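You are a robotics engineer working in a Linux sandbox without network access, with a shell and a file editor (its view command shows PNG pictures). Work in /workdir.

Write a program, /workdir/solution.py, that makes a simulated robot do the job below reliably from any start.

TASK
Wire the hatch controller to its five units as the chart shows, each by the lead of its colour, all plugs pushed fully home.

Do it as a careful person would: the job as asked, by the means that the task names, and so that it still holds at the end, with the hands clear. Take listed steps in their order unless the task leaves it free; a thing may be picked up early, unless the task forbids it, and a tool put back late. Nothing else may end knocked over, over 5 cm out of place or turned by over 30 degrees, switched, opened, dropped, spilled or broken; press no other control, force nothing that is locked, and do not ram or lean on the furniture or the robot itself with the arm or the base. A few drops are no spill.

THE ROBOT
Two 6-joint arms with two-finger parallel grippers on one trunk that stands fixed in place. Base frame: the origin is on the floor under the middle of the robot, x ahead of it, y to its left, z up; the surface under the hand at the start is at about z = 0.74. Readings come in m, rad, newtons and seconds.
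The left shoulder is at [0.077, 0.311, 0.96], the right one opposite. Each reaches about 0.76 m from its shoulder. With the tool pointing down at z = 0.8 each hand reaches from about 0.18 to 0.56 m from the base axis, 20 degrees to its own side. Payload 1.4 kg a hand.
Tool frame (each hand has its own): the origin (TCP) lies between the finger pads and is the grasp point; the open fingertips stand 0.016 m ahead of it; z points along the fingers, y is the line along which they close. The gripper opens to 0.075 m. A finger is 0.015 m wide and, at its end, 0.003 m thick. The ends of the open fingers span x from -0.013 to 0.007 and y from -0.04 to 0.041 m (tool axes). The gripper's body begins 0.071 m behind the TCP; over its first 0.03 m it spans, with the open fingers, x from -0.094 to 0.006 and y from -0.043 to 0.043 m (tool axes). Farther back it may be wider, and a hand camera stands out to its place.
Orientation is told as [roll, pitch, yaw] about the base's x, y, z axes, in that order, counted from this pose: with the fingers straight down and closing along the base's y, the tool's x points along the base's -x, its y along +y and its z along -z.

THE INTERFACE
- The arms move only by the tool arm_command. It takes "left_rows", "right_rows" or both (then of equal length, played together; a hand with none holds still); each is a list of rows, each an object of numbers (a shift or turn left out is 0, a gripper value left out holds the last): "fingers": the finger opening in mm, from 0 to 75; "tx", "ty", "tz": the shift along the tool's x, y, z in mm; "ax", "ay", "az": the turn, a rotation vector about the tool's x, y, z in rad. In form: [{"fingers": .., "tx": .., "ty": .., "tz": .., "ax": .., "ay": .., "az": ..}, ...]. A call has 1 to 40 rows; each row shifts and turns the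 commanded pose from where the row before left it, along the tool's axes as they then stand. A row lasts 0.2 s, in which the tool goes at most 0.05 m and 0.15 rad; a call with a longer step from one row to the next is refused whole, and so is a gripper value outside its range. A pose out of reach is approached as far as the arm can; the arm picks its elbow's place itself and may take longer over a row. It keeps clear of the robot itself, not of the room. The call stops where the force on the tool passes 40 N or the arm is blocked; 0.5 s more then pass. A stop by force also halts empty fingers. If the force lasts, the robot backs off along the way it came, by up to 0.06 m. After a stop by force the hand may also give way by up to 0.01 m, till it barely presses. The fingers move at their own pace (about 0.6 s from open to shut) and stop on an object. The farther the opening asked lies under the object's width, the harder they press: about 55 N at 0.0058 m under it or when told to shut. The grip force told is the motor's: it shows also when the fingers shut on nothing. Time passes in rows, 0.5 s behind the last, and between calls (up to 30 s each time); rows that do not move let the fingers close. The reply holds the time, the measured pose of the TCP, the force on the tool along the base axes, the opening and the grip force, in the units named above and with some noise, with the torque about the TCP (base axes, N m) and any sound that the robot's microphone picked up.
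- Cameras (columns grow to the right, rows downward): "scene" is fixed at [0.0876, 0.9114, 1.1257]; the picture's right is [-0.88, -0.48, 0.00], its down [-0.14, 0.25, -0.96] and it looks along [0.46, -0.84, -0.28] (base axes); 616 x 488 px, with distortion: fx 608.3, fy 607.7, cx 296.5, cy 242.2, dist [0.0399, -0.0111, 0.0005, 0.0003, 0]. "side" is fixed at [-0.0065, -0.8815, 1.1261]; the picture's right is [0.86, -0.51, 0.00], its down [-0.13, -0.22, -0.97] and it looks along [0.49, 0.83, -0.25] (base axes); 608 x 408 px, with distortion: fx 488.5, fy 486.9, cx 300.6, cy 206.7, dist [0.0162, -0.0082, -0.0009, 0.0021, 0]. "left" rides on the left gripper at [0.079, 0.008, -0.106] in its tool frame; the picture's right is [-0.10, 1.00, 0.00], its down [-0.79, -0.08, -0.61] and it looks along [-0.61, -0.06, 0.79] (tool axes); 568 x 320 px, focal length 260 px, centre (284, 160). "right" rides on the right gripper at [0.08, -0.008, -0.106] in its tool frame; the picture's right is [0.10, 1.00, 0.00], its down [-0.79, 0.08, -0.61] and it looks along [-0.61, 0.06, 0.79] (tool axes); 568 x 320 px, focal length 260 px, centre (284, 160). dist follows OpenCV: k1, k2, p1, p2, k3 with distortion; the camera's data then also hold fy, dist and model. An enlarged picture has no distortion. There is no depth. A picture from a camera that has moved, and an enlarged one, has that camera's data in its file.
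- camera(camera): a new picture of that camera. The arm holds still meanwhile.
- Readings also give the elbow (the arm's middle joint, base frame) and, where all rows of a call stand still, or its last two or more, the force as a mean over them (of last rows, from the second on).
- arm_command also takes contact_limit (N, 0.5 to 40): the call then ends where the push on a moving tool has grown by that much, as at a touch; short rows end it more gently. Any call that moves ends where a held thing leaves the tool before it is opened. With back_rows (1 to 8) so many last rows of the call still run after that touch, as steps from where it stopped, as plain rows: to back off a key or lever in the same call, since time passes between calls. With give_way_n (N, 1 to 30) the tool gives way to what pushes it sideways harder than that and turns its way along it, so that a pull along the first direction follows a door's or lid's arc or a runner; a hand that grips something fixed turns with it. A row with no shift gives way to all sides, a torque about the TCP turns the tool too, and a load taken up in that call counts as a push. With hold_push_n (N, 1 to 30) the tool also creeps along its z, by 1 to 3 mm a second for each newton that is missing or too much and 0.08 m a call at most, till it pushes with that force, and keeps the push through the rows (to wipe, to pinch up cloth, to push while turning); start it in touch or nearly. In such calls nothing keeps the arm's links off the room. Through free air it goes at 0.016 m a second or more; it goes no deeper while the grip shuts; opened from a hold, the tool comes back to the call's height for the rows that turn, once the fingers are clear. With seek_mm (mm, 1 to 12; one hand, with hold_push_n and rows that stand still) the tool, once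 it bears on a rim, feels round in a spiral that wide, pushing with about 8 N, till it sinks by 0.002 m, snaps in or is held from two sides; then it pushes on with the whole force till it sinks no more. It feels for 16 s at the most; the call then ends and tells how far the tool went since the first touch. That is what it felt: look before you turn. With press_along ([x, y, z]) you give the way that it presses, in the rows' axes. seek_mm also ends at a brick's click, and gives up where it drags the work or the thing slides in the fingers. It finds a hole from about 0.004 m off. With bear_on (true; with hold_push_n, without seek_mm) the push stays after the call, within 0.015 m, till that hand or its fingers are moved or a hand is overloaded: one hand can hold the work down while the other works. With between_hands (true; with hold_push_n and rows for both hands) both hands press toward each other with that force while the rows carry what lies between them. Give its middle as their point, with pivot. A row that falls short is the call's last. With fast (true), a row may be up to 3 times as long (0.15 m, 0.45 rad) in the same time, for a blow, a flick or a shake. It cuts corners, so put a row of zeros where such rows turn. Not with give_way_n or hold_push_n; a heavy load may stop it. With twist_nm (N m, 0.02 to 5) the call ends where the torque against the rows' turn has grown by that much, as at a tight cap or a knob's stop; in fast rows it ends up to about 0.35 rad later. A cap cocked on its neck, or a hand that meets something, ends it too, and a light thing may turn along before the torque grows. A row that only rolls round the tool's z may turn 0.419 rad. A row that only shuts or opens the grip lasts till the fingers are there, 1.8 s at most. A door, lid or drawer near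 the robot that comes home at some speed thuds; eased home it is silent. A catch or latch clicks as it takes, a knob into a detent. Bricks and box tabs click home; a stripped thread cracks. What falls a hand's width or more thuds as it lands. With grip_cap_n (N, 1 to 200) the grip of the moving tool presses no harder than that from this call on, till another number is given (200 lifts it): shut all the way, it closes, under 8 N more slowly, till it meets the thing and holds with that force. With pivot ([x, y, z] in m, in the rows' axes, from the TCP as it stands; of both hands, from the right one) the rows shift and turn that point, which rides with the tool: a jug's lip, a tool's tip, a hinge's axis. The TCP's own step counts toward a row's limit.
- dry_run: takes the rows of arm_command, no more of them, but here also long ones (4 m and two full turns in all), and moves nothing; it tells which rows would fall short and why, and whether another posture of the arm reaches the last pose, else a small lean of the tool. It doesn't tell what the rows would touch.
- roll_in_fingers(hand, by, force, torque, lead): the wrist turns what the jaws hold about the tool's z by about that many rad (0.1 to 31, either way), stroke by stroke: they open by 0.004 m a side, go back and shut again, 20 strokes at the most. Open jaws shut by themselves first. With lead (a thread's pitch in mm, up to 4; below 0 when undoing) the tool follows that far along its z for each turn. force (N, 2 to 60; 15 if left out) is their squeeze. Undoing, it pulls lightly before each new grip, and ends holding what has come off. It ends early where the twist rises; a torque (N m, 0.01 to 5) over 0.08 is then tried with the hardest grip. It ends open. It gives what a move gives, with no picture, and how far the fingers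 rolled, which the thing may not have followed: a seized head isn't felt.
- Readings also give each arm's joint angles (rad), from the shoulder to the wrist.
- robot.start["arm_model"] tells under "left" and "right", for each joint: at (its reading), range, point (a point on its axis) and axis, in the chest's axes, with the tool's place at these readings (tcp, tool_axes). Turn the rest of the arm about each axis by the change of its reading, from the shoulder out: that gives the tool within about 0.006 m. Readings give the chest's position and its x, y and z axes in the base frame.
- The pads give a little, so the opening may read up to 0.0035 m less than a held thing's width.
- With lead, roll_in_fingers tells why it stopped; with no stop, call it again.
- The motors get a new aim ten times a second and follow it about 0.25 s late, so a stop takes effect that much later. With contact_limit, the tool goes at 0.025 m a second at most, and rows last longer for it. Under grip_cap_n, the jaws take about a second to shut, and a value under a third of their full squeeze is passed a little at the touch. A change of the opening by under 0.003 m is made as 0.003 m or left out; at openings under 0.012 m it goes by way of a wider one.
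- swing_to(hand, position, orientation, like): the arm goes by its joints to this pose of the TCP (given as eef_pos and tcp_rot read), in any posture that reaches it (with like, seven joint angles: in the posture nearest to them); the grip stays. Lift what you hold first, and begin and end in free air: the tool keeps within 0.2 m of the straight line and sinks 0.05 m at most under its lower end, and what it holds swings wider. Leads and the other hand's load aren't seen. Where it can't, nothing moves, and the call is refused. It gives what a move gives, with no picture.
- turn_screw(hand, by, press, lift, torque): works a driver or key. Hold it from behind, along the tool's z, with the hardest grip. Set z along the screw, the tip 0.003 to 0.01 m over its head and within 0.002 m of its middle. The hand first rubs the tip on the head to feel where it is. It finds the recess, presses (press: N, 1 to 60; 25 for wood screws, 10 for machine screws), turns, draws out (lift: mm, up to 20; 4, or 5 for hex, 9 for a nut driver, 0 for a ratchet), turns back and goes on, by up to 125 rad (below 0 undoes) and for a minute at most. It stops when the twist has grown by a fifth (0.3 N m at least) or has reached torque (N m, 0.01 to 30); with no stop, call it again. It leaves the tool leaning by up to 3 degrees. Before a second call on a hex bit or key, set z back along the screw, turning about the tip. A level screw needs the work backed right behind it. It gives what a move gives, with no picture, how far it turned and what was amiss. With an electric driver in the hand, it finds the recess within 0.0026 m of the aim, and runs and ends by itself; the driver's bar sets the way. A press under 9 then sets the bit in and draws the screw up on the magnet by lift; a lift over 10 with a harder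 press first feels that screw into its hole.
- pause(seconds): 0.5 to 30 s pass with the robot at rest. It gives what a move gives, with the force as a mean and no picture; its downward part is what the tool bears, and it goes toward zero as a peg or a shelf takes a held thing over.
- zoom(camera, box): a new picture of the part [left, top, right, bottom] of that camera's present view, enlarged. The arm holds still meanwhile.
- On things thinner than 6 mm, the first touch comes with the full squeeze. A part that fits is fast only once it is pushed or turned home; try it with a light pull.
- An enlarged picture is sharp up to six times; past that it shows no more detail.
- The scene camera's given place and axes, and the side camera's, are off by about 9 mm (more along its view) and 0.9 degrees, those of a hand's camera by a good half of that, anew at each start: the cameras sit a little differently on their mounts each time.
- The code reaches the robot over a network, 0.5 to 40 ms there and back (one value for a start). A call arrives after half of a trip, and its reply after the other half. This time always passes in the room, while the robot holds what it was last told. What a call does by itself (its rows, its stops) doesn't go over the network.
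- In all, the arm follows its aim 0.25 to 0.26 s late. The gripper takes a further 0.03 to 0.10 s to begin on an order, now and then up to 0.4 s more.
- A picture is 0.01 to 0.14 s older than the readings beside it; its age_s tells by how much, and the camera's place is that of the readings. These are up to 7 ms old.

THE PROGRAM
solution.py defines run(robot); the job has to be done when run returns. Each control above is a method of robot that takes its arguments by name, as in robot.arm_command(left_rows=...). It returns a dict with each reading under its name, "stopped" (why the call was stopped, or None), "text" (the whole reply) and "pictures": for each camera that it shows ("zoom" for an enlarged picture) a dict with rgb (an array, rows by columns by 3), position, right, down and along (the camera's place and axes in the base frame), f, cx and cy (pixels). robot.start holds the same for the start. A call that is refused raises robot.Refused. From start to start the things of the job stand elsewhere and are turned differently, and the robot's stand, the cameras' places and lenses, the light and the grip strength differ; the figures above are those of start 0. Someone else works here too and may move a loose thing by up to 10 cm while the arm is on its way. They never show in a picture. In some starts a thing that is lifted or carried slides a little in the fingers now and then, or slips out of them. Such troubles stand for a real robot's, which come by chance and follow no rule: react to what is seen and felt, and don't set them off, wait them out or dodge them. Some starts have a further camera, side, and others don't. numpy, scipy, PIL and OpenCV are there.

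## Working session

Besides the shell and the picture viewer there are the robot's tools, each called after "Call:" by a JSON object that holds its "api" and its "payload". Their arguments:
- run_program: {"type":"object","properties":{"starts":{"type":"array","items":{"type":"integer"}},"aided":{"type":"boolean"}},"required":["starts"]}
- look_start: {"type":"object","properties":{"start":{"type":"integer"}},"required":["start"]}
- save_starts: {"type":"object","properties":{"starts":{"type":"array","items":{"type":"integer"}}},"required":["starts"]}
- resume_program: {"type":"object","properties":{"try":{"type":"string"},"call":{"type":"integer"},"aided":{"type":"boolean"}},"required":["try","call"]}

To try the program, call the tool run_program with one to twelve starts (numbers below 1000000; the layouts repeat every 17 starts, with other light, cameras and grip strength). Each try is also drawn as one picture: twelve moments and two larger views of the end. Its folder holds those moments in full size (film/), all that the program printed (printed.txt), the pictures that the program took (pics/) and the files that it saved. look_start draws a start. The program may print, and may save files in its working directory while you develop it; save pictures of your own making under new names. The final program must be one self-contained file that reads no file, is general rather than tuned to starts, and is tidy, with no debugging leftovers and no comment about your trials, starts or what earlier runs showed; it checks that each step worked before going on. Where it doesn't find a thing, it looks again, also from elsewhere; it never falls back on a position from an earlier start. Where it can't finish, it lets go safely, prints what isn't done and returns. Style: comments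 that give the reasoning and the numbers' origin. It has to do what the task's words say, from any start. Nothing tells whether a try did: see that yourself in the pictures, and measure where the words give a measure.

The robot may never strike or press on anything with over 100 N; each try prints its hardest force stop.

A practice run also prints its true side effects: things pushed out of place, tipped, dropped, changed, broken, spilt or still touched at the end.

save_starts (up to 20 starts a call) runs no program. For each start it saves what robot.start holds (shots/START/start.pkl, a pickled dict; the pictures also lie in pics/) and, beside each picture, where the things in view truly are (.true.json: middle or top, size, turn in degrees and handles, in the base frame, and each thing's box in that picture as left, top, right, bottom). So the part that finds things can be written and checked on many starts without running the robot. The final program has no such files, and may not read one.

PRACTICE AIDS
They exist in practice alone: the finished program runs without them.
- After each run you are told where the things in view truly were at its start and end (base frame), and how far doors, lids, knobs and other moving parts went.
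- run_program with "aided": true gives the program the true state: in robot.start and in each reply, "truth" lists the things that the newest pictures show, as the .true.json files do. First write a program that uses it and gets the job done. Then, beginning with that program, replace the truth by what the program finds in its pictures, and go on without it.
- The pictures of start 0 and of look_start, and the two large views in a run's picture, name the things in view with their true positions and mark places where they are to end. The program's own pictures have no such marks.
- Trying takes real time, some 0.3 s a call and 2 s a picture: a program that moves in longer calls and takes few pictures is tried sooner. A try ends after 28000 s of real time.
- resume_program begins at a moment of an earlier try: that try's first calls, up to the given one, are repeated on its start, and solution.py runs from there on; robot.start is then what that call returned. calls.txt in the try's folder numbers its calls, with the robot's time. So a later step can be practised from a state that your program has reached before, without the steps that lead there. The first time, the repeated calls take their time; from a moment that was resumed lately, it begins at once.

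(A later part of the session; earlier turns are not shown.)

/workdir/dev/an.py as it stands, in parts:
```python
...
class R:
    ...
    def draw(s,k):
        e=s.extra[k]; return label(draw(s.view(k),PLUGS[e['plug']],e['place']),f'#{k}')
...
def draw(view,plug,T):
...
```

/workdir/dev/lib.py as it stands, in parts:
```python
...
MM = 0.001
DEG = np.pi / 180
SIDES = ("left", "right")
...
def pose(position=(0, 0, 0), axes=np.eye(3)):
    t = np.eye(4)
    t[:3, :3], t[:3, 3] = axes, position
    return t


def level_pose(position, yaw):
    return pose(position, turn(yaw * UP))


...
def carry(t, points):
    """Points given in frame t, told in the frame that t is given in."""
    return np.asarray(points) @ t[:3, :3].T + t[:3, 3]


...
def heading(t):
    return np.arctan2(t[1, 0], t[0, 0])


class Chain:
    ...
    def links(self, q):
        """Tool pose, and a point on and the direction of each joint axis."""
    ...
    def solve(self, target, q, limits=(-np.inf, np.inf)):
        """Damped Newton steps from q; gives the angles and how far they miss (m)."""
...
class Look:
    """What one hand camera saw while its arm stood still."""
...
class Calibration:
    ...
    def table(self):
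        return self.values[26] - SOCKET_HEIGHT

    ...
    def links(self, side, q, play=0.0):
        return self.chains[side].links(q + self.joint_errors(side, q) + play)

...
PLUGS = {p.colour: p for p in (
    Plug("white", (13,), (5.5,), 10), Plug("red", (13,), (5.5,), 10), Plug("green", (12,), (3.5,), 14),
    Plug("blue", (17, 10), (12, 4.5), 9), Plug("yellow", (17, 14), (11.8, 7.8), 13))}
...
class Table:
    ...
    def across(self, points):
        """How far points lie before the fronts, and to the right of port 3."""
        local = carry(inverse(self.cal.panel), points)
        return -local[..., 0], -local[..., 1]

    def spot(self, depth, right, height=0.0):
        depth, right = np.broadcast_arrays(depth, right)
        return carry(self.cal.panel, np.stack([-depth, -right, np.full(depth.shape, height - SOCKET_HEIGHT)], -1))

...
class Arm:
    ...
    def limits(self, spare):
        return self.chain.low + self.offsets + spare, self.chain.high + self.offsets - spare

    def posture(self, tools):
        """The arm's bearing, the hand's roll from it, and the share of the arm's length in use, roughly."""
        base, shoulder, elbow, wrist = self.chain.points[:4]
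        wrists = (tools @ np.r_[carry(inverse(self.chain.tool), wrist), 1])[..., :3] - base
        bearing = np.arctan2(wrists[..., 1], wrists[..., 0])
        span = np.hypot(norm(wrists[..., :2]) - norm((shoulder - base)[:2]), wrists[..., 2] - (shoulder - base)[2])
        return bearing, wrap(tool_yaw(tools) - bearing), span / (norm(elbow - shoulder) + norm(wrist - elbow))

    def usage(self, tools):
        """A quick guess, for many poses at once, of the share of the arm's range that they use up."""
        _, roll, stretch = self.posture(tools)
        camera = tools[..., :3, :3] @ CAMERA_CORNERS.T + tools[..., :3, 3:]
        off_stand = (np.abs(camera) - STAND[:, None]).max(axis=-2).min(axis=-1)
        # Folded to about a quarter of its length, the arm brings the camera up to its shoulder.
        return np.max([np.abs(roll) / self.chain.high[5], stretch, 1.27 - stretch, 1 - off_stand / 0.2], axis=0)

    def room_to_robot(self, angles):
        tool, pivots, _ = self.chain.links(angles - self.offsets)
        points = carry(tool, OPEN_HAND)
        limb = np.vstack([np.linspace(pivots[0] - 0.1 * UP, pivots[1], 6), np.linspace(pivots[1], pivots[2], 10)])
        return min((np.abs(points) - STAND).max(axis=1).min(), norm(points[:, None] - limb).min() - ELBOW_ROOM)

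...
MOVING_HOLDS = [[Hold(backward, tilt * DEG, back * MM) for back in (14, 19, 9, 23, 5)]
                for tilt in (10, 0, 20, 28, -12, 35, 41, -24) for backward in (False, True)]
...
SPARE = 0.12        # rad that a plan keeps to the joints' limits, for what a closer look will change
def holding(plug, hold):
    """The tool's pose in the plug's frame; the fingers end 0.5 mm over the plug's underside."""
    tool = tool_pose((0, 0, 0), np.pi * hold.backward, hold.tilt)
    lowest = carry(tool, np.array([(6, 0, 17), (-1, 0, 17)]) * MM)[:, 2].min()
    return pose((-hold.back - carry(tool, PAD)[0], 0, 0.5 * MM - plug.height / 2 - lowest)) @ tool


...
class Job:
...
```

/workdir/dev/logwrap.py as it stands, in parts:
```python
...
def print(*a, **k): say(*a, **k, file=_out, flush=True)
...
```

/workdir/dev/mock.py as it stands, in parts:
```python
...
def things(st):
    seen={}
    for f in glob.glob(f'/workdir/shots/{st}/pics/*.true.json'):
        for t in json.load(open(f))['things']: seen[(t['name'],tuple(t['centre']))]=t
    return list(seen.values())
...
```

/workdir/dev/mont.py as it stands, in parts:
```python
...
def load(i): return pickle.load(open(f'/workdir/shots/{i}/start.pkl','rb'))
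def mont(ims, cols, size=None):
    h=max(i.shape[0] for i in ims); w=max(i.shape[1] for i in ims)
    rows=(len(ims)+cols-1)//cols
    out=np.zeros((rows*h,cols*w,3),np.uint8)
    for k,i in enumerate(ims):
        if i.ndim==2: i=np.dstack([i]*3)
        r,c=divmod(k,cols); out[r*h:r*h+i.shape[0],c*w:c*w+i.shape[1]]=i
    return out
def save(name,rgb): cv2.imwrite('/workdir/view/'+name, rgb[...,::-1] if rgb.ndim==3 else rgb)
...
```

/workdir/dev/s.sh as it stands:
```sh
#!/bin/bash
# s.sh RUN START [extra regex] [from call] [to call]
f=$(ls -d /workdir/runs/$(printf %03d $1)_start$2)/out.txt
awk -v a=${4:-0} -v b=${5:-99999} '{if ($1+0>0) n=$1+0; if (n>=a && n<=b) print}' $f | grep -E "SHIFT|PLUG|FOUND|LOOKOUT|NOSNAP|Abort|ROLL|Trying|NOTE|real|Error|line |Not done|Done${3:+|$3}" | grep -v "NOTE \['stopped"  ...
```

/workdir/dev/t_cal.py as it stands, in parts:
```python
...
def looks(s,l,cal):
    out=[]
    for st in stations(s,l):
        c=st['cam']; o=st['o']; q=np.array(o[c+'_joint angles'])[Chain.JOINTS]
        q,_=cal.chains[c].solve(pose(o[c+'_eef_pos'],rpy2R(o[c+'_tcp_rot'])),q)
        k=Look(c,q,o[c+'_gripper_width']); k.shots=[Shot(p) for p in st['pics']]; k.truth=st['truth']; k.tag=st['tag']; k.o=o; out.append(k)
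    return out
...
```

```bash
cd /workdir; cat dev/mock.py; cat parts/35_fingers.py; cat parts/30_calibration.py
```

```text
from an import *
import json
def things(st):
    seen={}
    for f in glob.glob(f'/workdir/shots/{st}/pics/*.true.json'):
        for t in json.load(open(f))['things']: seen[(t['name'],tuple(t['centre']))]=t
    return list(seen.values())
class Fake:
    class Refused(Exception): pass
    def __init__(s,st): s.start=pickle.load(open(f'/workdir/shots/{st}/start.pkl','rb'))
def where(job, T): return '(d%d u%d %d°)' % (*(np.array(job.table.across(carry(T, (-0.014, 0, 0)))) / MM), heading(T) / DEG)
def show(h): return '%s%d' % ('B' if h.backward else 'F', round(h.tilt / DEG))
def simulate(st,panel,seed=0):
    rng=np.random.default_rng(seed); out=[]
    job=Job(Fake(st)); job.cal.values[24:28]=panel; T=job.table
    P={c:[level_pose(np.r_[t['centre'][:2],0.74+p.height/2],(t['yaw']+90)*DEG)@pose(-p.middle) for t in things(st) if t['name']==c+' plug'] for c,p in PLUGS.items()}
    cur={}
    def tr(*a,**k):
        if a[0]=='SHIFT': out.append('S:%s%s %s>%s%s'%(a[1][0],a[2][0],a[3],a[5],a[7]))
        if a[0]=='PLUG': out.append('P:%s%s'%(a[2][0],a[3][0]))
    lib.trace=tr; lib.where=where; lib.show=show; lib.print=lambda s:out.append('!!'+s[12:])
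    def send(arm,aims,fingers=None):
        arm.aim=aims[-1]
        if fingers is not None: arm.opening=fingers or (cur['plug'].width-MM if cur and arm.tool[2,3]<0.78 else 0)
    def follow(arm,path,fingers=None,touching=False):
        if min(map(arm.room_to_robot,path))<-0.01: out.append('!!body')
        if np.abs(np.diff(path,axis=0)).max()>0.4: out.append('!!jump')
        cur['rows']=cur.get('rows',0)+len(path)
        arm.q=path[-1]-arm.cal.joint_errors(arm.side,path[-1]); send(arm,[arm.q],fingers)
    Arm.send=send; Arm.follow=follow; Arm.learn=lambda *a:0; Arm.look_at_panel=lambda *a:None
    def close(arm,plug,exp): cur.update(plug=plug,i=int(np.argmin([distance(p,exp) for p in P[plug.colour]]))); return exp
    lib.look_closely=close
    job.find=lambda plug,count:list(P[plug.colour])
    def drag(plug,to,length):
        for j,m in enumerate(P[plug.colour]):
            v=m[:3,3]-to; v[2]=0
            if norm(v)>length: m[:2,3]=(to+v*length/norm(v))[:2]
            if norm(v)>0.01:
                eq=-160*DEG*np.clip(-v[1],-0.4,0.4); m[:3,:3]=turn(UP*(eq+np.clip(wrap(heading(m)-eq),-0.5,0.5)))
    def lay(arm,plug,held,goal):
        _lay(arm,plug,held,goal); L=P[plug.colour]; L.pop(cur['i'])
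        if L and job.behind(L[0]): L[0][:3,3]=T.spot(0.17,T.across(goal[:3,3])[1]+np.sign(T.across(L[0][:3,3])[1])*0.38,plug.height/2)
        drag(plug,goal[:3,3],0.44)
        m=L[0] if L else job.cal.socket([n for n in WIRING[plug.colour] if n in T.home][0])
        eq=160*DEG*np.clip((goal-m)[1,3],-0.36,0.36)
        L.append(level_pose(carry(goal,plug.middle),eq+np.clip(wrap(heading(goal)-eq),-0.5,0.5)*rng.uniform())@pose(-plug.middle))
    lib.lay_down=lay
    def plug_in(arm,plug,held,name):
        S=job.cal.socket(name); bring(arm,plug,held,S@pose((-plug.nose-0.03,0,0))); arm.move(S@pose((-plug.nose-0.03,0,0))@inverse(held),S@inverse(held))
        arm.opening=0.03; arm.move(raised(arm.tool,HOVER)); P[plug.colour].pop(cur['i']); drag(plug,carry(S,(-0.038,0,0)),0.41); T.home.add(name)
    lib.plug_in=plug_in
    for a in job.arms: a.move(station(a,*PARK))
    for name in ORDER:
        for _ in range(4):
            if name not in T.home: attempt(job.advance,name); job.clear_hands()
    for a in job.arms:
        for p in LOOKOUTS+INSPECTIONS: attempt(a.travel,station(a,*p)); attempt(job.park,a)
    return len(T.home),out,cur['rows']
_lay=lib.lay_down


def find_fingertip(shot, mount, point):
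    """Slopes of the ray to the fingertip at a point of the tool's frame, dark against the table."""
    to_camera, way = inverse(mount), np.sign(point[1])
    seen = carry(to_camera, point)
    expected, scale = shot.pixels(seen), shot.f / seen[2] * MM
    # The finger's round end is the outline's foremost point, looking ahead and a little outward.
    ahead = shot.pixels(carry(to_camera, point + (0, 0.25 * way * MM, MM))) - expected
    grey = blur(shot.grey, 1.0)
    cut = cv2.threshold(np.minimum(grey, np.percentile(grey, 70)).astype(np.uint8), 0, 1, cv2.THRESH_OTSU)[0]
    dark = cv2.morphologyEx((grey <= cut).astype(np.uint8), cv2.MORPH_OPEN, disc(scale))
    labels = cv2.connectedComponents(dark)[1]
    tips = []
    for label in set(labels[-1]) - {0}:   # the fingers come in over the picture's lower edge
        pixels = np.argwhere(labels == label)[:, ::-1]
        behind = (pixels @ ahead).max() / norm(ahead) - pixels @ ahead / norm(ahead)
        tip = np.average(pixels, axis=0, weights=np.clip(0.6 - behind / scale, 0, None))
        area = np.sum(norm(pixels - tip) < 6 * scale) / scale ** 2   # mm^2 of the last 6 mm
        if shot.shows(tip, 10) and 18 < area < 40:
            tips.append(tip)
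    return shot.slopes(min(tips, key=lambda t: norm(t - expected))) if tips else None


# Sections of a finger, in mm: tool z, least and greatest x, thickness. From the brief and close-ups.
FINGER = np.array([(17.5, -2, 6.5, 3.5), (-3, -17, 7.5, 5.5), (-35, -47, 7.5, 19), (-71, -94, 7.5, 32)])


def finger_corners(way, opening, first):
    """Corners (tool frame) of the piece of a finger between two of its sections."""
    return np.array([(x * MM, way * (opening / 2 + y * MM), z * MM)
                     for z, back, front, thick in FINGER[first:first + 2]
                     for x in (back, front) for y in (0, thick)])


def fill_outline(image, pixels, value=1):
    hull = cv2.convexHull(np.round(np.clip(pixels, -1e4, 1e4) * 16).astype(np.int32))
    cv2.fillConvexPoly(image, hull, value, shift=4)


def gripper_mask(shot, mount, opening):
    """The pixels that the hand's own gripper hides."""
    mask, to_camera = np.zeros(shot.grey.shape, np.uint8), inverse(mount)
    body = np.array([(x, y, z) for x in (-94, 8) for y in (-75, 75) for z in (-60, -75)]) * MM
    pieces = [finger_corners(way, opening, i) for way in (-1, 1) for i in range(len(FINGER) - 1)]
    for corners in pieces + [body]:
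        fill_outline(mask, shot.pixels(carry(to_camera, corners)))
    return cv2.dilate(mask, disc(shot.f * 0.008))


CAMERA_CORNERS = np.array(list(product((64, 94), (-23, 23), (-91, -121)))) * MM   # 15 mm round its place


def hand_points(opening):
    """Points (tool frame) on the edges of the fingers, the gripper's body and the hand camera."""
    fingers = [np.linspace(*np.split(finger_corners(way, opening, i), 2), 6).reshape(-1, 3)
               for way in (-1, 1) for i in range(len(FINGER) - 1)]
    body = np.array(list(product((-94, -60, -27, 6), (-48, 0, 48), (-71, -100, -135, -170)))) * MM
    return np.vstack(fingers + [body, CAMERA_CORNERS])


# ---------------------------------------------------------------- calibration by sight
# The joints read a few degrees off and the cameras sit some millimetres off, anew at each start.
# Every look at the panel is kept, and all are fitted together with these unknowns.

TABLE_GUESS = 0.74
# Standard deviations before anything is seen: the brief's 2 to 6 degrees, which lie mostly in the
# base and wrist joints, and its figures for a hand camera's mount.
JOINT_DOUBT = np.array([2.0, 0.8, 0.8, 3.0, 2.0, 3.0]) * DEG
MOUNT_DOUBT = np.array([6 * MM] * 3 + [0.35 * DEG] * 3)
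PANEL_DOUBT = np.array([0.3, 0.3, 2 * MM, 20 * DEG])
# What is left from one posture to the next: play in the gears, by joint.
PLAY = np.array([0.08, 0.04, 0.04, 0.08, 0.1, 0.12]) * DEG
# The links bend under their weight: rad per N m about each joint, and masses (kg) for that torque.
BENDING = np.array([0, 0.05, 0.03, 0.4, 0.8, 0.8]) * DEG
LINK_MASSES = np.array([0, 1.5, 1.0, 0.45, 0.4, 0.7])
# The point of a fingertip that the hand camera sees foremost: tool x, y past the opening, z.
FINGERTIP = np.array([5.5, 2.3, 17.0]) * MM


class Look:
    """What one hand camera saw while its arm stood still."""

    def __init__(self, side, q, opening):
        self.side, self.q, self.opening = side, q, opening
        self.shots, self.marks = [], {}
        self.play = np.zeros(6)


def ray_residuals(camera, points, slopes, sigmas, tolerance):
    """Weighted misses of rays, and their derivative by a shift of the points."""
    seen = carry(inverse(camera), points)
    ideal = seen[:, :2] / seen[:, 2:]
    weight = 1 / np.hypot(sigmas, norm(ideal - slopes) / tolerance)   # Cauchy: strays count little
    by_seen = np.concatenate([np.broadcast_to(np.eye(2), (len(seen), 2, 2)), -ideal[:, :, None]], axis=2)
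    by_point = by_seen @ camera[:3, :3].T * (weight / seen[:, 2])[:, None, None]
    return ((ideal - slopes) * weight[:, None]).ravel(), by_point


class Calibration:
    """Where the tools, the cameras and the panel truly are."""

    def __init__(self, start):
        self.chains = {s: Chain(start, s) for s in SIDES}
        self.given_mounts = {}
        for side in SIDES:
            p = start["pictures"][side]
            axes = turn(turn_vector(np.column_stack([p["right"], p["down"], p["along"]])))
            self.given_mounts[side] = inverse(self.chains[side].tool) @ pose(p["position"], axes)
        # For each arm six joint offsets and the mount's shift and turn; then the panel's x, y, z, yaw.
        self.expected = np.r_[np.zeros(24), 0.5, 0.0, TABLE_GUESS + SOCKET_HEIGHT, 0.0]
        self.doubt = np.r_[np.tile(np.r_[JOINT_DOUBT, MOUNT_DOUBT], 2), PANEL_DOUBT]
        self.values = self.expected.copy()
        self.looks = []
        self.fingertips = {}   # side: (points in the tool's frame, slopes, standard deviations)

    def arm_values(self, side):
        return self.values[12 * SIDES.index(side):][:12]

    @property
    def panel(self):
        return level_pose(self.values[24:27], self.values[27])

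    @property
    def table(self):
        return self.values[26] - SOCKET_HEIGHT

    def socket(self, name):
        return self.panel @ pose(on_front(SOCKETS[name][0], 0))

    def mount(self, side):
        values = self.arm_values(side)
        given = self.given_mounts[side]
        return pose(given[:3, 3] + values[6:9], turn(values[9:12]) @ given[:3, :3])

    def joint_errors(self, side, q):
        """True less read joint angles."""
        tool, points, axes = self.chains[side].links(q)
        centres = (points + np.vstack([points[1:], tool[:3, 3]])) / 2
        levers = np.triu(np.einsum("ijk,ik->ij", centres - points[:, None], axes @ skew(UP)))
        return self.arm_values(side)[:6] + BENDING * 9.81 * (levers @ LINK_MASSES)

    def links(self, side, q, play=0.0):
        return self.chains[side].links(q + self.joint_errors(side, q) + play)

    def tool(self, look):
        return self.links(look.side, look.q, look.play)[0]

    def camera(self, look):
        return self.tool(look) @ self.mount(look.side)

    def _linearise(self, look, tolerance):
        points, slopes, sigmas = (np.array(a) for a in zip(*look.marks.values()))
        tool, pivots, axes = self.links(look.side, look.q, look.play)
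        camera, panel = tool @ self.mount(look.side), self.panel
        points = carry(panel, points)
        miss, by_point = ray_residuals(camera, points, slopes, sigmas, tolerance)
        moves = np.zeros((len(points), 3, 28))   # of each point relative to the camera
        first = 12 * SIDES.index(look.side)
        moves[:, :, first:first + 6] = np.cross(points[:, None] - pivots, axes).transpose(0, 2, 1)
        moves[:, :, first + 6:first + 9] = -tool[:3, :3]
        moves[:, :, first + 9:first + 12] = skew(points - camera[:3, 3]) @ tool[:3, :3]
        moves[:, :, 24:27] = np.eye(3)
        moves[:, :, 27] = np.cross(UP, points - panel[:3, 3])
        return miss, (by_point @ moves).reshape(-1, 28), first

    def fit(self, tolerances=(3, 2)):
        """One Gauss-Newton step per tolerance (in standard deviations) for stray matches."""
        for tolerance in tolerances:
            normal = np.diag(self.doubt ** -2)
            slope = normal @ (self.values - self.expected)
            for side, (points, slopes, sigmas) in self.fingertips.items():
                mount, first = self.mount(side), 12 * SIDES.index(side) + 6
                miss, by_point = ray_residuals(mount, points, slopes, sigmas, 1e3)
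                jac = np.concatenate([-by_point, by_point @ skew(points - mount[:3, 3])], 2).reshape(-1, 6)
                normal[first:first + 6, first:first + 6] += jac.T @ jac
                slope[first:first + 6] += jac.T @ miss
            plays = []
            for look in (k for k in self.looks if k.marks):
                # Each look's own play is eliminated (Schur complement), and recovered below.
                miss, jac, first = self._linearise(look, tolerance)
                own = jac[:, first:first + 6]
                spread = np.linalg.inv(own.T @ own + np.diag(PLAY ** -2))
                shared, own_slope = own.T @ jac, own.T @ miss + look.play / PLAY ** 2
                normal += jac.T @ jac - shared.T @ spread @ shared
                slope += jac.T @ miss - shared.T @ spread @ own_slope
                plays.append((look, spread, shared, own_slope))
            step = -np.linalg.solve(normal, slope)
            self.values += step
            for look, spread, shared, own_slope in plays:
                look.play = look.play - spread @ (own_slope + shared @ step)

    def misses(self, look):
        """How far each mark of a look lies from the fitted model, in standard deviations."""
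        panel = inverse(self.camera(look)) @ self.panel
        misses = {}
        for mark, (point, slopes, sigma) in look.marks.items():
            seen = carry(panel, point)
            misses[mark] = float(norm(seen[:2] / seen[2] - slopes) / sigma)
        return misses

    def add(self, look, reach=6.0):
        """Match the panel's marks in a look and take it into the fit; tells how many held."""
        if look not in self.looks:
            self.looks.append(look)
        look.marks = match_marks(look.shots, inverse(self.camera(look)) @ self.panel, reach)
        self.fit((12, 4, 2))
        held = {m: look.marks[m] for m, miss in self.misses(look).items() if miss < 5}
        look.marks = held if len(held) >= 3 else {}
        if not look.marks:
            look.play = np.zeros(6)
        self.fit((2,))
        return len(look.marks)

    def add_first(self, look):
        """As add, for an arm of which nothing is known yet. Changes nothing if it fails."""
        camera = self.camera(look)
        likeness, panel = find_controller(look.shots[0], camera)
        on_controller = [m for m in MARKS if m[0] in DIGITS]
        look.marks = match_marks(look.shots, inverse(camera) @ panel, 5.0, on_controller)
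        if likeness < 0.5 or len(look.marks) < 6:
            return 0
        self.looks.append(look)
        self.fit((1e3, 1e3, 100, 10))
        self.add(look)
        return self.add(look)

    def place(self, look):
        """Find only this look's play, for an arm that a contact bends; tells whether that held."""
        look.marks = match_marks(look.shots, inverse(self.camera(look)) @ self.panel, 8.0)
        if len(look.marks) < 3:
            return False
        give = 6 * PLAY
        for tolerance in (100, 12, 4, 2):
            miss, jac, first = self._linearise(look, tolerance)
            own = jac[:, first:first + 6]
            look.play = look.play - np.linalg.solve(own.T @ own + np.diag(give ** -2),
                                                    own.T @ miss + look.play / give ** 2)
        return sum(miss < 5 for miss in self.misses(look).values()) >= 3
```

```bash
cd /workdir; dev/py <<'EOF'
from mock import *
pan=pickle.load(open('/workdir/dev/panels.pkl','rb'))
for st in range(17):
    p=pan[st]; s='%2d f%.3f y%+.2f |'%(st,p[0],p[1])
    for c in PLUGS:
        ts=[t for t in things(st) if t['name']==c+' plug']
        if ts:
            m=np.mean([t['centre'] for t in ts],0)
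            s+=' %s(%.2f,%+.2f d%4d u%4d %4d°)'%(c[0],m[0],m[1],(p[0]-m[0])*1e3,(p[1]-m[1])*1e3,(ts[0]['yaw']+270)%360-180)
    print(s)
EOF
```

```text
 0 f0.508 y+0.01 | w(0.39,+0.23 d 122 u-215   15°) r(0.64,-0.33 d-127 u 339 -151°) g(0.38,-0.23 d 129 u 241   15°) b(0.40,+0.01 d 104 u   3    6°) y(0.63,+0.41 d-122 u-397  174°)
 1 f0.470 y+0.13 | w(0.41,+0.41 d  57 u-281   -4°) r(0.60,-0.32 d-126 u 450 -165°) g(0.32,-0.08 d 145 u 207   -4°) b(0.39,+0.17 d  83 u -36   -4°) y(0.64,+0.43 d-170 u-298 -174°)
 2 f0.466 y-0.04 | w(0.39,+0.20 d  76 u-244  -23°) r(0.63,-0.43 d-159 u 387  167°) g(0.25,-0.24 d 214 u 199   15°) b(0.35,-0.08 d 116 u  35   -3°) y(0.46,+0.36 d   9 u-400 -151°)
 3 f0.465 y-0.04 | w(0.36,+0.18 d 103 u-220  -34°) r(0.42,-0.47 d  44 u 439  144°) g(0.38,-0.18 d  90 u 143   28°) b(0.40,+0.03 d  64 u -65   -7°) y(0.52,+0.39 d -53 u-430  173°)
 4 f0.493 y+0.01 | w(0.32,+0.23 d 171 u-217  -24°) r(0.57,-0.40 d -75 u 412 -148°) g(0.35,-0.22 d 141 u 235    1°) b(0.41,-0.05 d  83 u  59  -25°) y(0.64,+0.36 d-147 u-348 -143°)
 5 f0.452 y+0.00 | w(0.38,+0.27 d  74 u-263   21°) r(0.61,-0.42 d-162 u 420  142°) g(0.38,-0.28 d  71 u 284    8°) b(0.40,+0.10 d  52 u -93   -5°) y(0.41,+0.41 d  42 u-407 -146°)
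 6 f0.496 y+0.01 | w(0.40,+0.27 d  92 u-262   -7°) r(0.60,-0.43 d-108 u 435  166°) g(0.39,-0.19 d 109 u 195   21°) b(0.42,-0.07 d  80 u  74   30°) y(0.63,+0.44 d-133 u-428 -168°)
 7 f0.467 y+0.02 | w(0.38,+0.29 d  85 u-271   -6°) r(0.62,-0.42 d-149 u 440  150°) g(0.40,-0.16 d  66 u 177    9°) b(0.36,-0.02 d 105 u  39  -21°) y(0.66,+0.32 d-194 u-303  175°)
 8 f0.443 y+0.06 | w(0.38,+0.16 d  59 u-105   17°) r(0.63,-0.35 d-191 u 403 -162°) g(0.33,-0.19 d 115 u 245   -3°) b(0.34,+0.03 d 105 u  28   -3°) y(0.42,+0.47 d  18 u-409  145°)
 9 f0.449 y+0.10 | w(0.38,+0.31 d  73 u-203  -25°) r(0.54,-0.35 d -89 u 456  166°) g(0.41,-0.19 d  37 u 292    2°) b(0.38,+0.04 d  64 u  59  -32°) y(0.63,+0.42 d-185 u-319 -179°)
10 f0.445 y+0.08 | w(0.39,+0.33 d  58 u-250  -30°) r(0.58,-0.24 d-134 u 316 -168°) g(0.38,-0.21 d  70 u 284  -12°) b(0.39,-0.04 d  55 u 115  -27°) y(0.51,+0.45 d -67 u-372 -175°)
11 f0.470 y+0.00 | w(0.41,+0.16 d  62 u-157    0°) r(0.46,-0.43 d  14 u 431 -171°) g(0.25,-0.18 d 218 u 177    4°) b(0.40,-0.05 d  72 u  47   -7°) y(0.62,+0.32 d-149 u-322  159°)
12 f0.492 y+0.08 | w(0.41,+0.33 d  80 u-251   24°) r(0.56,-0.35 d -63 u 427  157°) g(0.45,-0.18 d  44 u 261  -19°) b(0.45,+0.06 d  40 u  12  -13°) y(0.62,+0.45 d-126 u-372  162°)
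13 f0.510 y+0.02 | w(0.39,+0.23 d 119 u-208  -23°) r(0.58,-0.43 d -71 u 451  169°) g(0.36,-0.23 d 153 u 246   19°) b(0.45,+0.07 d  63 u -56   20°) y(0.61,+0.39 d -96 u-372 -153°)
14 f0.517 y-0.00 | w(0.42,+0.25 d  94 u-254    5°) r(0.61,-0.44 d -94 u 442 -153°) g(0.46,-0.12 d  58 u 118  -18°) b(0.43,+0.10 d  86 u -96   33°) y(0.54,+0.47 d -25 u-467 -180°)
15 f0.460 y-0.09 | w(0.34,+0.11 d 117 u-195  -32°) r(0.45,-0.54 d  13 u 453  155°) g(0.35,-0.35 d 106 u 265   37°) b(0.37,-0.16 d  91 u  73  -13°) y(0.59,+0.28 d-128 u-362  160°)
16 f0.499 y+0.02 | w(0.43,+0.27 d  73 u-252   31°) r(0.55,-0.43 d -55 u 445 -158°) g(0.40,-0.17 d  95 u 189  -25°) b(0.42,+0.06 d  76 u -39   37°) y(0.51,+0.42 d -11 u-399 -156°)
```

```bash
cd /workdir; cat >> dev/an.py <<'EOF'
class FakeR:
    class Refused(Exception): pass
    def __init__(s,start): s.start=start
def restore(r,call=None):
    S=pickle.load(open(r.dir+'/states.pkl','rb')); k=max(c for c in S if call is None or c<=call); s=pickle.loads(S[k])
    job=Job(FakeR(r.start)); c=job.cal; c.values=s['values']; c.fingertips=s['fingertips']
    for side,q,op,marks,play in s['looks']:
        L=Look(side,q,op); L.marks=marks; L.play=play; c.looks.append(L)
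    job.table.chart=s['chart']; job.table.home=s['home']
    for a,d in zip(job.arms,s['arms']): a.__dict__.update(d)
    return job
def at(job,plug,d,u,h): return level_pose(job.table.spot(d*MM,u*MM,plug.height/2),h*DEG)@pose(-plug.middle)
def where(job, T): return '(d%d u%d %d°)' % (*(np.array(job.table.across(carry(T, (-0.014, 0, 0)))) / MM), heading(T) / DEG)
def show(h): return '%s%d b%d' % ('B' if h.backward else 'F', round(h.tilt / DEG), round(h.back/MM))
EOF
dev/py <<'EOF'
r=R(13,11); job=restore(r); plug=PLUGS['green']
print(job.cal.values[24:28], job.cal.values[:6]/DEG, job.cal.values[12:18]/DEG)
for d,u in ((201,206),(205,144)):
  P=at(job,plug,d,u,1); print(P[:3,3])
  for arm in job.arms:
    for holds in MOVING_HOLDS:
        h=holds[0]; T=P@holding(plug,h)
        bearing, roll, st = arm.posture(T)
        seed = np.array([bearing * arm.chain.axes[0, 2], 0.8, 1.6, 0.8, 1.57, roll * arm.chain.axes[5, 2]])
        ang,miss=arm.chain.solve(T,seed,arm.limits(SPARE))
        if arm.usage(T)<1.3: print(arm.side,show(h),'usage %.2f miss %.1f room %.0f'%(arm.usage(T),miss/MM,arm.room_to_robot(ang)/MM),ang)
print(job.arms[0].chain.low,job.arms[0].chain.high)
EOF
```

```text
[ 0.45 -0.01  0.77 -0.02] [ 1.19  0.25  0.17 -2.65  1.07  1.13] [-0.66  0.44  0.03  0.22  0.87  0.19]
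[ 0.26 -0.21  0.74]
left F10 b14 usage 1.17 miss 8.4 room -33 [1.19 1.57 0.16 1.37 1.73 1.2 ]
left B10 b14 usage 1.02 miss 9.1 room 5 [ 1.24  1.55  0.16  1.37  1.41 -1.89]
left F0 b14 usage 1.09 miss 21.0 room -15 [1.14 1.31 0.66 1.14 1.57 1.16]
left B0 b14 usage 0.99 miss 0.0 room -14 [ 1.29  1.37  0.52  1.25  1.57 -1.83]
left F20 b14 usage 1.24 miss 0.0 room -42 [1.25 1.36 0.53 1.14 1.9  1.25]
left B20 b14 usage 1.05 miss 62.5 room 8 [ 1.18  1.29  0.66  1.23  1.24 -1.92]
left F28 b14 usage 1.28 miss 0.0 room -50 [1.29 1.27 0.72 1.01 2.04 1.28]
left B28 b14 usage 1.07 miss 78.1 room 18 [ 1.14  1.3   0.66  1.21  1.12 -1.92]
left F-12 b14 usage 1.09 miss 43.1 room -2 [1.08 1.33 0.66 1.14 1.38 1.1 ]
left B-12 b14 usage 0.97 miss 0.0 room -30 [ 1.36  1.29  0.75  1.06  1.78 -1.77]
left B35 b14 usage 1.10 miss 92.4 room 26 [ 1.1   1.31  0.66  1.2   1.01 -1.92]
left B41 b14 usage 1.12 miss 104.6 room 33 [ 1.07  1.33  0.66  1.2   0.91 -1.92]
left F-24 b14 usage 1.14 miss 69.5 room 5 [1.03 1.36 0.66 1.15 1.21 1.03]
left B-24 b14 usage 0.96 miss 0.0 room -50 [ 1.42  1.28  0.85  0.95  1.99 -1.71]
right F10 b14 usage 1.17 miss 0.0 room -34 [0.42 0.26 2.61 0.11 1.64 0.4 ]
right F0 b14 usage 1.09 miss 0.0 room -17 [0.37 0.39 2.44 0.32 1.57 0.35]
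right B0 b14 usage 1.27 miss 189.0 room -46 [ 0.6   0.16  2.8   0.18  1.57 -1.94]
right F20 b14 usage 1.24 miss 0.0 room -48 [ 0.49  0.16  2.78 -0.11  1.73  0.44]
right F28 b14 usage 1.28 miss 0.0 room -56 [ 0.55  0.12  2.9  -0.31  1.81  0.48]
right F-12 b14 usage 0.97 miss 0.0 room 5 [0.33 0.55 2.23 0.56 1.51 0.3 ]
right B-12 b14 usage 1.17 miss 156.7 room -58 [ 0.72  0.17  2.93 -0.15  1.7  -1.94]
right F-24 b14 usage 0.84 miss 0.0 room 32 [0.3  0.74 2.01 0.8  1.46 0.26]
right B-24 b14 usage 1.12 miss 158.3 room -30 [ 0.85  0.32  2.93 -0.56  1.84 -1.94]
[ 0.26 -0.15  0.74]
left F10 b14 usage 1.18 miss 0.0 room -30 [1.15 1.06 1.13 0.88 1.73 1.16]
left B10 b14 usage 0.95 miss 3.0 room -3 [ 1.2   1.06  1.13  1.01  1.41 -1.92]
left F0 b14 usage 1.09 miss 0.0 room -12 [1.09 1.16 0.95 1.03 1.57 1.11]
left B0 b14 usage 0.90 miss 0.0 room -18 [ 1.26  1.01  1.26  0.88  1.57 -1.86]
left F20 b14 usage 1.25 miss 0.0 room -46 [1.21 0.99 1.26 0.77 1.9  1.21]
left B20 b14 usage 0.99 miss 27.1 room 10 [ 1.14  1.15  0.95  1.19  1.25 -1.92]
left F28 b14 usage 1.29 miss 0.0 room -54 [1.26 0.96 1.34 0.69 2.04 1.24]
left B28 b14 usage 1.02 miss 49.0 room 22 [ 1.09  1.27  0.73  1.37  1.14 -1.92]
left F-12 b14 usage 0.99 miss 0.0 room 9 [1.03 1.37 0.59 1.29 1.39 1.04]
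left B-12 b14 usage 0.85 miss 0.0 room -33 [ 1.34  0.99  1.36  0.75  1.78 -1.79]
left B35 b14 usage 1.04 miss 100.8 room 54 [ 1.05  1.47  0.33  1.37  1.01 -1.92]
left B41 b14 usage 1.06 miss 127.2 room 47 [ 1.01  1.33  0.63  1.37  0.92 -1.92]
left F-24 b14 usage 1.04 miss 77.1 room 22 [0.98 1.37 0.66 1.29 1.22 0.96]
left B-24 b14 usage 0.84 miss 0.0 room -53 [ 1.41  1.01  1.41  0.66  1.98 -1.73]
right F10 b14 usage 1.18 miss 0.0 room -34 [0.65 0.34 2.48 0.18 1.67 0.63]
right B10 b14 usage 1.20 miss 148.5 room -25 [ 0.74  0.33  2.49  0.45  1.46 -1.94]
right F0 b14 usage 1.09 miss 0.0 room -17 [0.58 0.45 2.33 0.37 1.57 0.57]
right B0 b14 usage 1.14 miss 118.0 room -39 [ 0.83  0.27  2.63  0.24  1.57 -1.94]
right F20 b14 usage 1.25 miss 0.0 room -53 [ 0.74  0.26  2.63 -0.01  1.8   0.69]
right B20 b14 usage 1.25 miss 178.3 room -11 [ 0.66  0.42  2.34  0.66  1.36 -1.94]
right F28 b14 usage 1.29 miss 0.0 room -61 [ 0.82  0.22  2.73 -0.17  1.91  0.74]
right B28 b14 usage 1.28 miss 201.5 room 0 [ 0.61  0.51  2.21  0.83  1.3  -1.94]
right F-12 b14 usage 0.99 miss 0.0 room 1 [0.52 0.61 2.12 0.6  1.47 0.49]
right B-12 b14 usage 1.04 miss 80.5 room -56 [ 0.97  0.27  2.77 -0.02  1.74 -1.94]
right F-24 b14 usage 0.85 miss 0.0 room 28 [0.47 0.78 1.91 0.83 1.39 0.42]
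right B-24 b14 usage 1.01 miss 42.5 room -60 [ 1.12  0.38  2.86 -0.3   1.94 -1.94]
[-2.58 -1.54  0.03 -1.54  0.03 -2.06] [3.02 2.06 3.05 1.54 3.11 2.06]
```

```bash
cd /workdir; dev/py <<'EOF'
np.set_printoptions(precision=4)
for st in (0,1):
  r=R(13,st)
  for side in SIDES[:2-st]:
    c=r.ch[side]; T,P,A=c.links(np.array([0,0,1.5708,0,1.5708,0]))
    print(np.c_[P,A]); print(T)
EOF
```

```text
[[ 0.0601  0.2999  0.9191  0.      0.     -1.    ]
 [ 0.0801  0.2998  0.96    0.0001  1.      0.    ]
 [ 0.0801  0.2999  1.224   0.0001  1.     -0.    ]
 [ 0.3251  0.2999  1.284   0.0001  1.     -0.    ]
 [ 0.3991  0.2998  1.3235  0.0001  0.0001  1.    ]
 [ 0.4344  0.2999  1.284  -1.      0.      0.0001]]
[[-0.0001  0.      1.      0.5653]
 [-0.      1.     -0.      0.2999]
 [-1.     -0.     -0.0001  1.24  ]
 [ 0.      0.      0.      1.    ]]
[[ 0.0601 -0.3001  0.9191  0.      0.      1.    ]
 [ 0.0801 -0.3     0.96    0.      1.      0.    ]
 [ 0.0801 -0.3     1.224   0.      1.     -0.    ]
 [ 0.3251 -0.3001  1.284   0.      1.     -0.    ]
 [ 0.3991 -0.3001  1.3234  0.     -0.     -1.    ]
 [ 0.4343 -0.3001  1.2839  1.     -0.     -0.    ]]
[[ 0.      0.      1.      0.5654]
 [-0.0001  1.     -0.     -0.3001]
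 [-1.     -0.0001  0.      1.24  ]
 [ 0.      0.      0.      1.    ]]
[[ 0.0602  0.3     0.9192  0.      0.     -1.    ]
 [ 0.0801  0.3     0.9601  0.0001  1.      0.    ]
 [ 0.0802  0.3     1.2241  0.0001  1.     -0.    ]
 [ 0.3252  0.3     1.2841  0.0001  1.      0.    ]
 [ 0.3992  0.3     1.3236  0.0001  0.0001  1.    ]
 [ 0.4345  0.3     1.2841 -1.      0.0001  0.0001]]
[[-0.0001  0.      1.      0.5655]
 [-0.0001  1.     -0.      0.2999]
 [-1.     -0.0001 -0.0001  1.24  ]
 [ 0.      0.      0.      1.    ]]
```

```bash
cd /workdir; for d in runs/013_start*; do echo $d; grep -h -E " held | enter | seated |NOSNAP" $d/out.txt | sed -e 's/  */ /g' | cut -c1-150; done; ls runs/013_start0; cat runs/013_start0/printed.txt | head
```

```text
runs/013_start0
 127 80 held blue [ 0.76 0.22 0.95 0.28 -0.22 0.71] 0.78 73 15.70 #8
 140 88 enter port 4 [0. 0.] [-3.11 -0.54 1.2 ] [ 0.23 -1.71 -3.13] [ 0.27 -1.76 -2.81] 
 144 90 held blue [-0.09 0.2 0.04 0.32 0.01 0.5 ] 0.82 77 15.70 #9
 157 98 enter port 4 [1.19 2.19] [-2.73 1.97 3.06] [ 0.06 -1.06 -2.83] [ 0.07 -1.05 -2.83] 
 161 100 held blue [ 0.12 -0.03 -0.2 -0.03 0.45 -0.05] 0.76 71 15.70 #10
 174 108 enter port 4 [1.94 4.17] [-4.64 2.82 5.73] [1.27 1.49 0.23] [4.11 0.99 0.14] 
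 181 114 seated port 4 [ 0.49 -0.13 -0.1 -0.02 0.52 -0.26] 1.00 118 #11
 215 132 held white [-0.53 0.3 0.28 0.03 -0.61 0.6 ] 0.71 57 11.30 #20
 228 140 enter LAMP [0. 0.] [-3.4 1.02 0.99] [0.35 0.54 0.87] [2.84 0.58 0.93] 
 237 147 seated LAMP [-0.18 0.15 -0. -0.02 0.27 -0.3 ] 0.79 87 #21
 270 165 held white [-0.93 0.22 0.38 0.02 -0.66 0.45] 0.69 56 11.30 #29
 283 173 enter port 3 [0. 0.] [-2.36 0.12 0.56] [1.42 0.1 0.34] [4.22 0.11 0.27] 
 290 180 seated port 3 [0.03 0.04 0.11 0.05 0.17 0.08] 0.95 104 #30
 353 228 held green [-1.12 0.11 0.21 0.01 -0.04 0.42] 0.64 49 10.30 #39
 366 236 enter SENSOR [0. 0.] [-3.38 -0.27 0.02] [ 3.02 -0.04 -0.01] [ 4.76 -0.02 -0.02] 
 373 242 seated SENSOR [ 0.03 0.03 -0.17 -0.01 0.36 0.09] 1.00 107 #40
 402 264 held green [-1.72 0.04 -0.18 -0. 0.44 0.21] 0.61 46 10.50 #44
 415 272 enter port 2 [0. 0.] [-2.26 0.71 -0.22] [ 3.79 -0.09 -0.06] [ 9.48 -0.08 -0.21] 
 422 279 seated port 2 [ 0.29 -0.07 -0.2 -0.02 -0.23 0.17] 1.00 105 #45
 451 297 held blue [-1.59 -0.39 0.37 -0.09 0.04 -0.68] 0.78 73 15.90 #49
 464 306 enter READER [0. 0.] [-2.82 0.53 0.16] [0.85 0.24 0.09] [3.06 0.13 0.02] 
 471 312 seated READER [ 0.26 0.18 -0.08 -0.16 0.15 0.09] 1.00 121 #50
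 762 521 held yellow [-0.99 -0.37 0.92 0.13 -2.21 -0.57] 0.80 86 16.20 #82
 775 529 enter SCREEN [0. 0.] [-1.9 1.36 0.31] [2.98 0.05 0.1 ] [ 7.6 -0.27 0.06] 
 782 536 seated SCREEN [ 0.12 -0.19 -0.34 0.83 -0.68 -0.03] 1.00 129 #83
runs/013_start1
 133 84 held blue [-1.04 -0.23 0.42 -0.05 -0.49 -0.43] 0.80 79 15.80 #8
 146 92 enter port 4 [0. 0.] [-3.56 -0.49 0.9 ] [1.54 0.12 0.05] [3.68 0.23 0.01] 
 153 98 seated port 4 [ 0.41 0.19 -0.11 -0.24 0.05 0.13] 1.00 125 #9
 190 115 held white [-0.57 -0.76 -0.05 -0.04 0.06 -1.53] 0.58 46 11.20 #21
 203 123 enter LAMP [0. 0.] [-2.95 1.63 0.09] [ 1.09 -0.42 0.22] [ 2.69 -0.42 0.28] 
 210 130 seated LAMP [ 0.09 -0.17 0.1 -0.09 -0.1 0.95] 0.75 83 #22
runs/013_start11
 96 60 held blue [ 0.69 0.11 0.2 0.18 -0.35 -0.15] 0.77 75 15.60 #4
 109 68 enter port 4 [0. 0.] [-3.72 -0.22 -0.04] [ 1.38 -0.28 0.15] [ 3.88 -0.28 0.05] 
 116 75 seated port 4 [ 0.62 -0.16 -0.19 0.4 0.05 -0.22] 1.00 128 #5
 150 93 held white [-0.59 0.02 -0.06 0.04 -0.11 -0.07] 0.50 39 11.60 #14
 163 101 enter LAMP [0. 0.] [-3.37 1.69 1.68] [1.02 0.51 0.64] [2.9 0.4 0.54] 
 170 108 seated LAMP [ 0.24 -0.1 -0.03 -0.01 0.18 -0.05] 0.79 81 #15
 202 125 held white [-0.64 -0.05 -0.24 0.01 -0.22 -0.28] 0.75 59 11.20 #22
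 215 134 enter port 3 [0. 0.] [-2.7 -0.58 0.85] [ 1.54 -0.01 0.3 ] [ 4.58 -0.04 0.29] 
 222 140 seated port 3 [0.03 0.17 0.01 0.03 0.36 0.16] 0.93 97 #23
runs/013_start15
 107 69 held blue [ 0.07 0.27 0.89 -0.49 -0.59 0.84] 0.79 76 15.90 #4
 120 78 enter port 4 [0. 0.] [-3.83 -0.47 0.77] [ 1.49 -0.59 -0.01] [ 3.6 -0.18 -0.09] 
 127 84 seated port 4 [ 0.49 -0.07 -0.12 0.06 -0.14 -0.35] 1.00 121 #5
 161 103 held white [-0.82 -0.22 0.57 -0.02 -0.84 -0.49] 0.36 28 11.40 #14
 174 112 enter LAMP [0. 0.] [-5.15 0.08 0.75] [ 0.16 -0.06 0.39] [ 3.58 -0.01 0.34] 
 181 118 seated LAMP [-0.6 -0.08 -0.03 0. -0.06 0.31] 0.70 74 #15
 213 138 held white [ 0.42 0.24 0.45 -0. -0.77 0.47] 0.51 40 11.10 #22
 226 147 enter port 3 [0. 0.] [-3.18 0.76 0.06] [ 1.58 -0.19 0.15] [ 4.4 -0.18 0.08] 
 233 154 seated port 3 [-0.13 -0.03 0.12 -0.01 -0.16 -0.06] 0.99 101 #23
 294 197 held green [-1.22 -0.06 0.28 0.01 0.33 0.29] 0.63 46 10.20 #32
 307 205 enter SENSOR [0. 0.] [-0.28 -1. 2.14] [3.53 0.18 0.01] [ 4.83 0.17 -0.02] 
 314 212 seated SENSOR [ 0.03 0.06 -0.17 0.03 0.47 -0.21] 1.00 97 #33
 343 234 held green [-1.48 -0.17 0.25 0.02 0.96 -0.36] 0.51 37 10.20 #37
 356 242 enter port 2 [0. 0.] [-4.14 1.28 0.52] [2.85 0.62 0.61] [10.41 0.26 -0.09] 
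 363 249 seated port 2 [ 0.53 -0.03 -0.17 0.03 0.1 0.17] 1.00 102 #38
 392 268 held blue [-0.62 0.31 0.36 -0.57 0.33 0.28] 0.81 76 15.60 #42
 405 276 enter READER [0. 0.] [-2.84 0.32 1.07] [ 2.04 -0.47 -0.04] [ 3.8 -0.27 -0.09] 
 412 283 seated READER [ 0.32 -0.11 -0.08 0.12 0.1 -0.22] 1.00 119 #43
 651 464 held yellow [-1.61 0.31 0.21 0.78 0.51 0.16] 0.84 91 15.90 #64
 664 472 enter SCREEN [0. 0.] [-1.56 -0.4 -0.28] [ 3.95 -0.16 -0.01] [ 8.21 -0.24 -0.03] 
 669 477 NOSNAP 24 -3.93 
 678 484 seated SCREEN [-0.15 0.23 -0.27 -0.09 -0.15 0.34] 1.00 126 #65
calls.txt
extra.pkl
film
film.png
log.pkl
out.txt
pics
printed.txt
solution.py
states.pkl
EXC
```

```bash
cd /workdir; for d in runs/013_start*; do echo $d; grep -h -E " down | width " $d/out.txt | sed -e 's/  */ /g' | awk '{$2=""; printf "%s", $0; if ($3=="width") print ""}' | paste - - ; done; grep -h NOTE runs/013*/out.txt | cut -c12-200 | sort | uniq -c; dev/s.sh 13 15 "close|hold|down|width" 448 463
```

```text
runs/013_start0
89  down [-0.66 0.25 -0.98]90  width -1.10	120  down [-2.36 -1.3 -0.52]121  width -1.30
208  down [-2.49 1.2 -0.64]209  width -1.70	263  down [-0.65 1.59 0.12]264  width -1.70
315  down [-2. -0.15 -0.43]316  width -1.70	346  down [0.88 0.97 0.99]347  width -1.70
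395  down [ 0.4 -0.47 0.32]396  width -1.50	444  down [-1.61 -1.33 -0.68]445  width -1.10
492  down [-3.47 -0.78 2.83]493  width -1.10	617  down [ 0.01 4.21 -0.69]618  width -0.80
755  down [-0.74 -0.57 -1.57]756  width -0.80	950  down [-0.52 -3.01 2.4 ]951  width -4.00
runs/013_start1
95  down [-2.55 1.32 -0.27]96  width -1.00	126  down [-0.54 1.73 0.56]127  width -1.20
183  down [ 0.04 -1.41 0.76]184  width -1.60	
runs/013_start11
89  down [-2.76 -3.62 -0.28]90  width -1.40	143  down [-0.13 0.87 0.23]144  width -1.40
195  down [-0.29 -0.1 0.38]196  width -1.80	
runs/013_start15
100  down [-1.78 -0.66 0.16]101  width -1.10	154  down [ 1.96 -0.42 1.46]155  width -1.60
206  down [-0.16 -1.53 -0.05]207  width -1.60	256  down [-3.06 -0.8 0.76]257  width -1.50
287  down [-0.71 2.14 -0.19]288  width -1.80	336  down [2.64 0.97 4.27]337  width -1.80
385  down [-0.85 -1.23 0.3 ]386  width -1.40	493  down [1.55 1.25 0.53]494  width -1.10
644  down [ 3.9 -0.22 4.14]645  width -0.80	742  down [-4.32 -1.28 20.36]743  width -10.40
753  down [-2.59 -2.01 13.94]754  width -11.90	779  down [4.69 3.3 5.8 ]780  width -4.10
790  down [ 0.52 -0.34 6.37]791  width -4.10	801  down [2. 2.76 6.73]802  width -4.10
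826  down [1.05 2.18 9.09]827  width -4.10	837  down [ 2.92 2.43 13.24]838  width -4.10
848  down [ 1.21 1.03 13.37]849  width -11.60	
      1 NOTE ['stopped in row 10 (left hand): the arm was blocked; the commanded pose is now the measured one'] 
      1 NOTE ['stopped in row 10 (right hand): the arm was blocked; the commanded pose is now the measured one'] 
      1 NOTE ['stopped in row 9 (right hand): the arm was blocked; the commanded pose is now the measured one'] 
 448 304 FOUND yellow (d-124 u-350 160°)0.98 (d-144 u-406 160°)0.86 
 448 304 SHIFT yellow left (d-144 u-406 160°) -> (d90 u-84 29°) 0.065 back t10 b14 
 451 308 close yellow 0.53 53 [-2.8 -0.95 1.24 0.12 0.17 -0.17] #46
 ! the fingers get no clean hold of the yellow plug.
 463 313 LOOKOUT right (0.45, 0.42, 0.95, -12, 5) 
```

```bash
cd /workdir; dev/py <<'EOF'
ims=[R(13,15).draw(14),R(13,11).draw(14),R(13,1).draw(21),R(13,15).draw(37),R(13,15).draw(46),R(13,15).draw(15)]
save('a.png',mont(ims,3))
EOF
```

```text
(no output)
```

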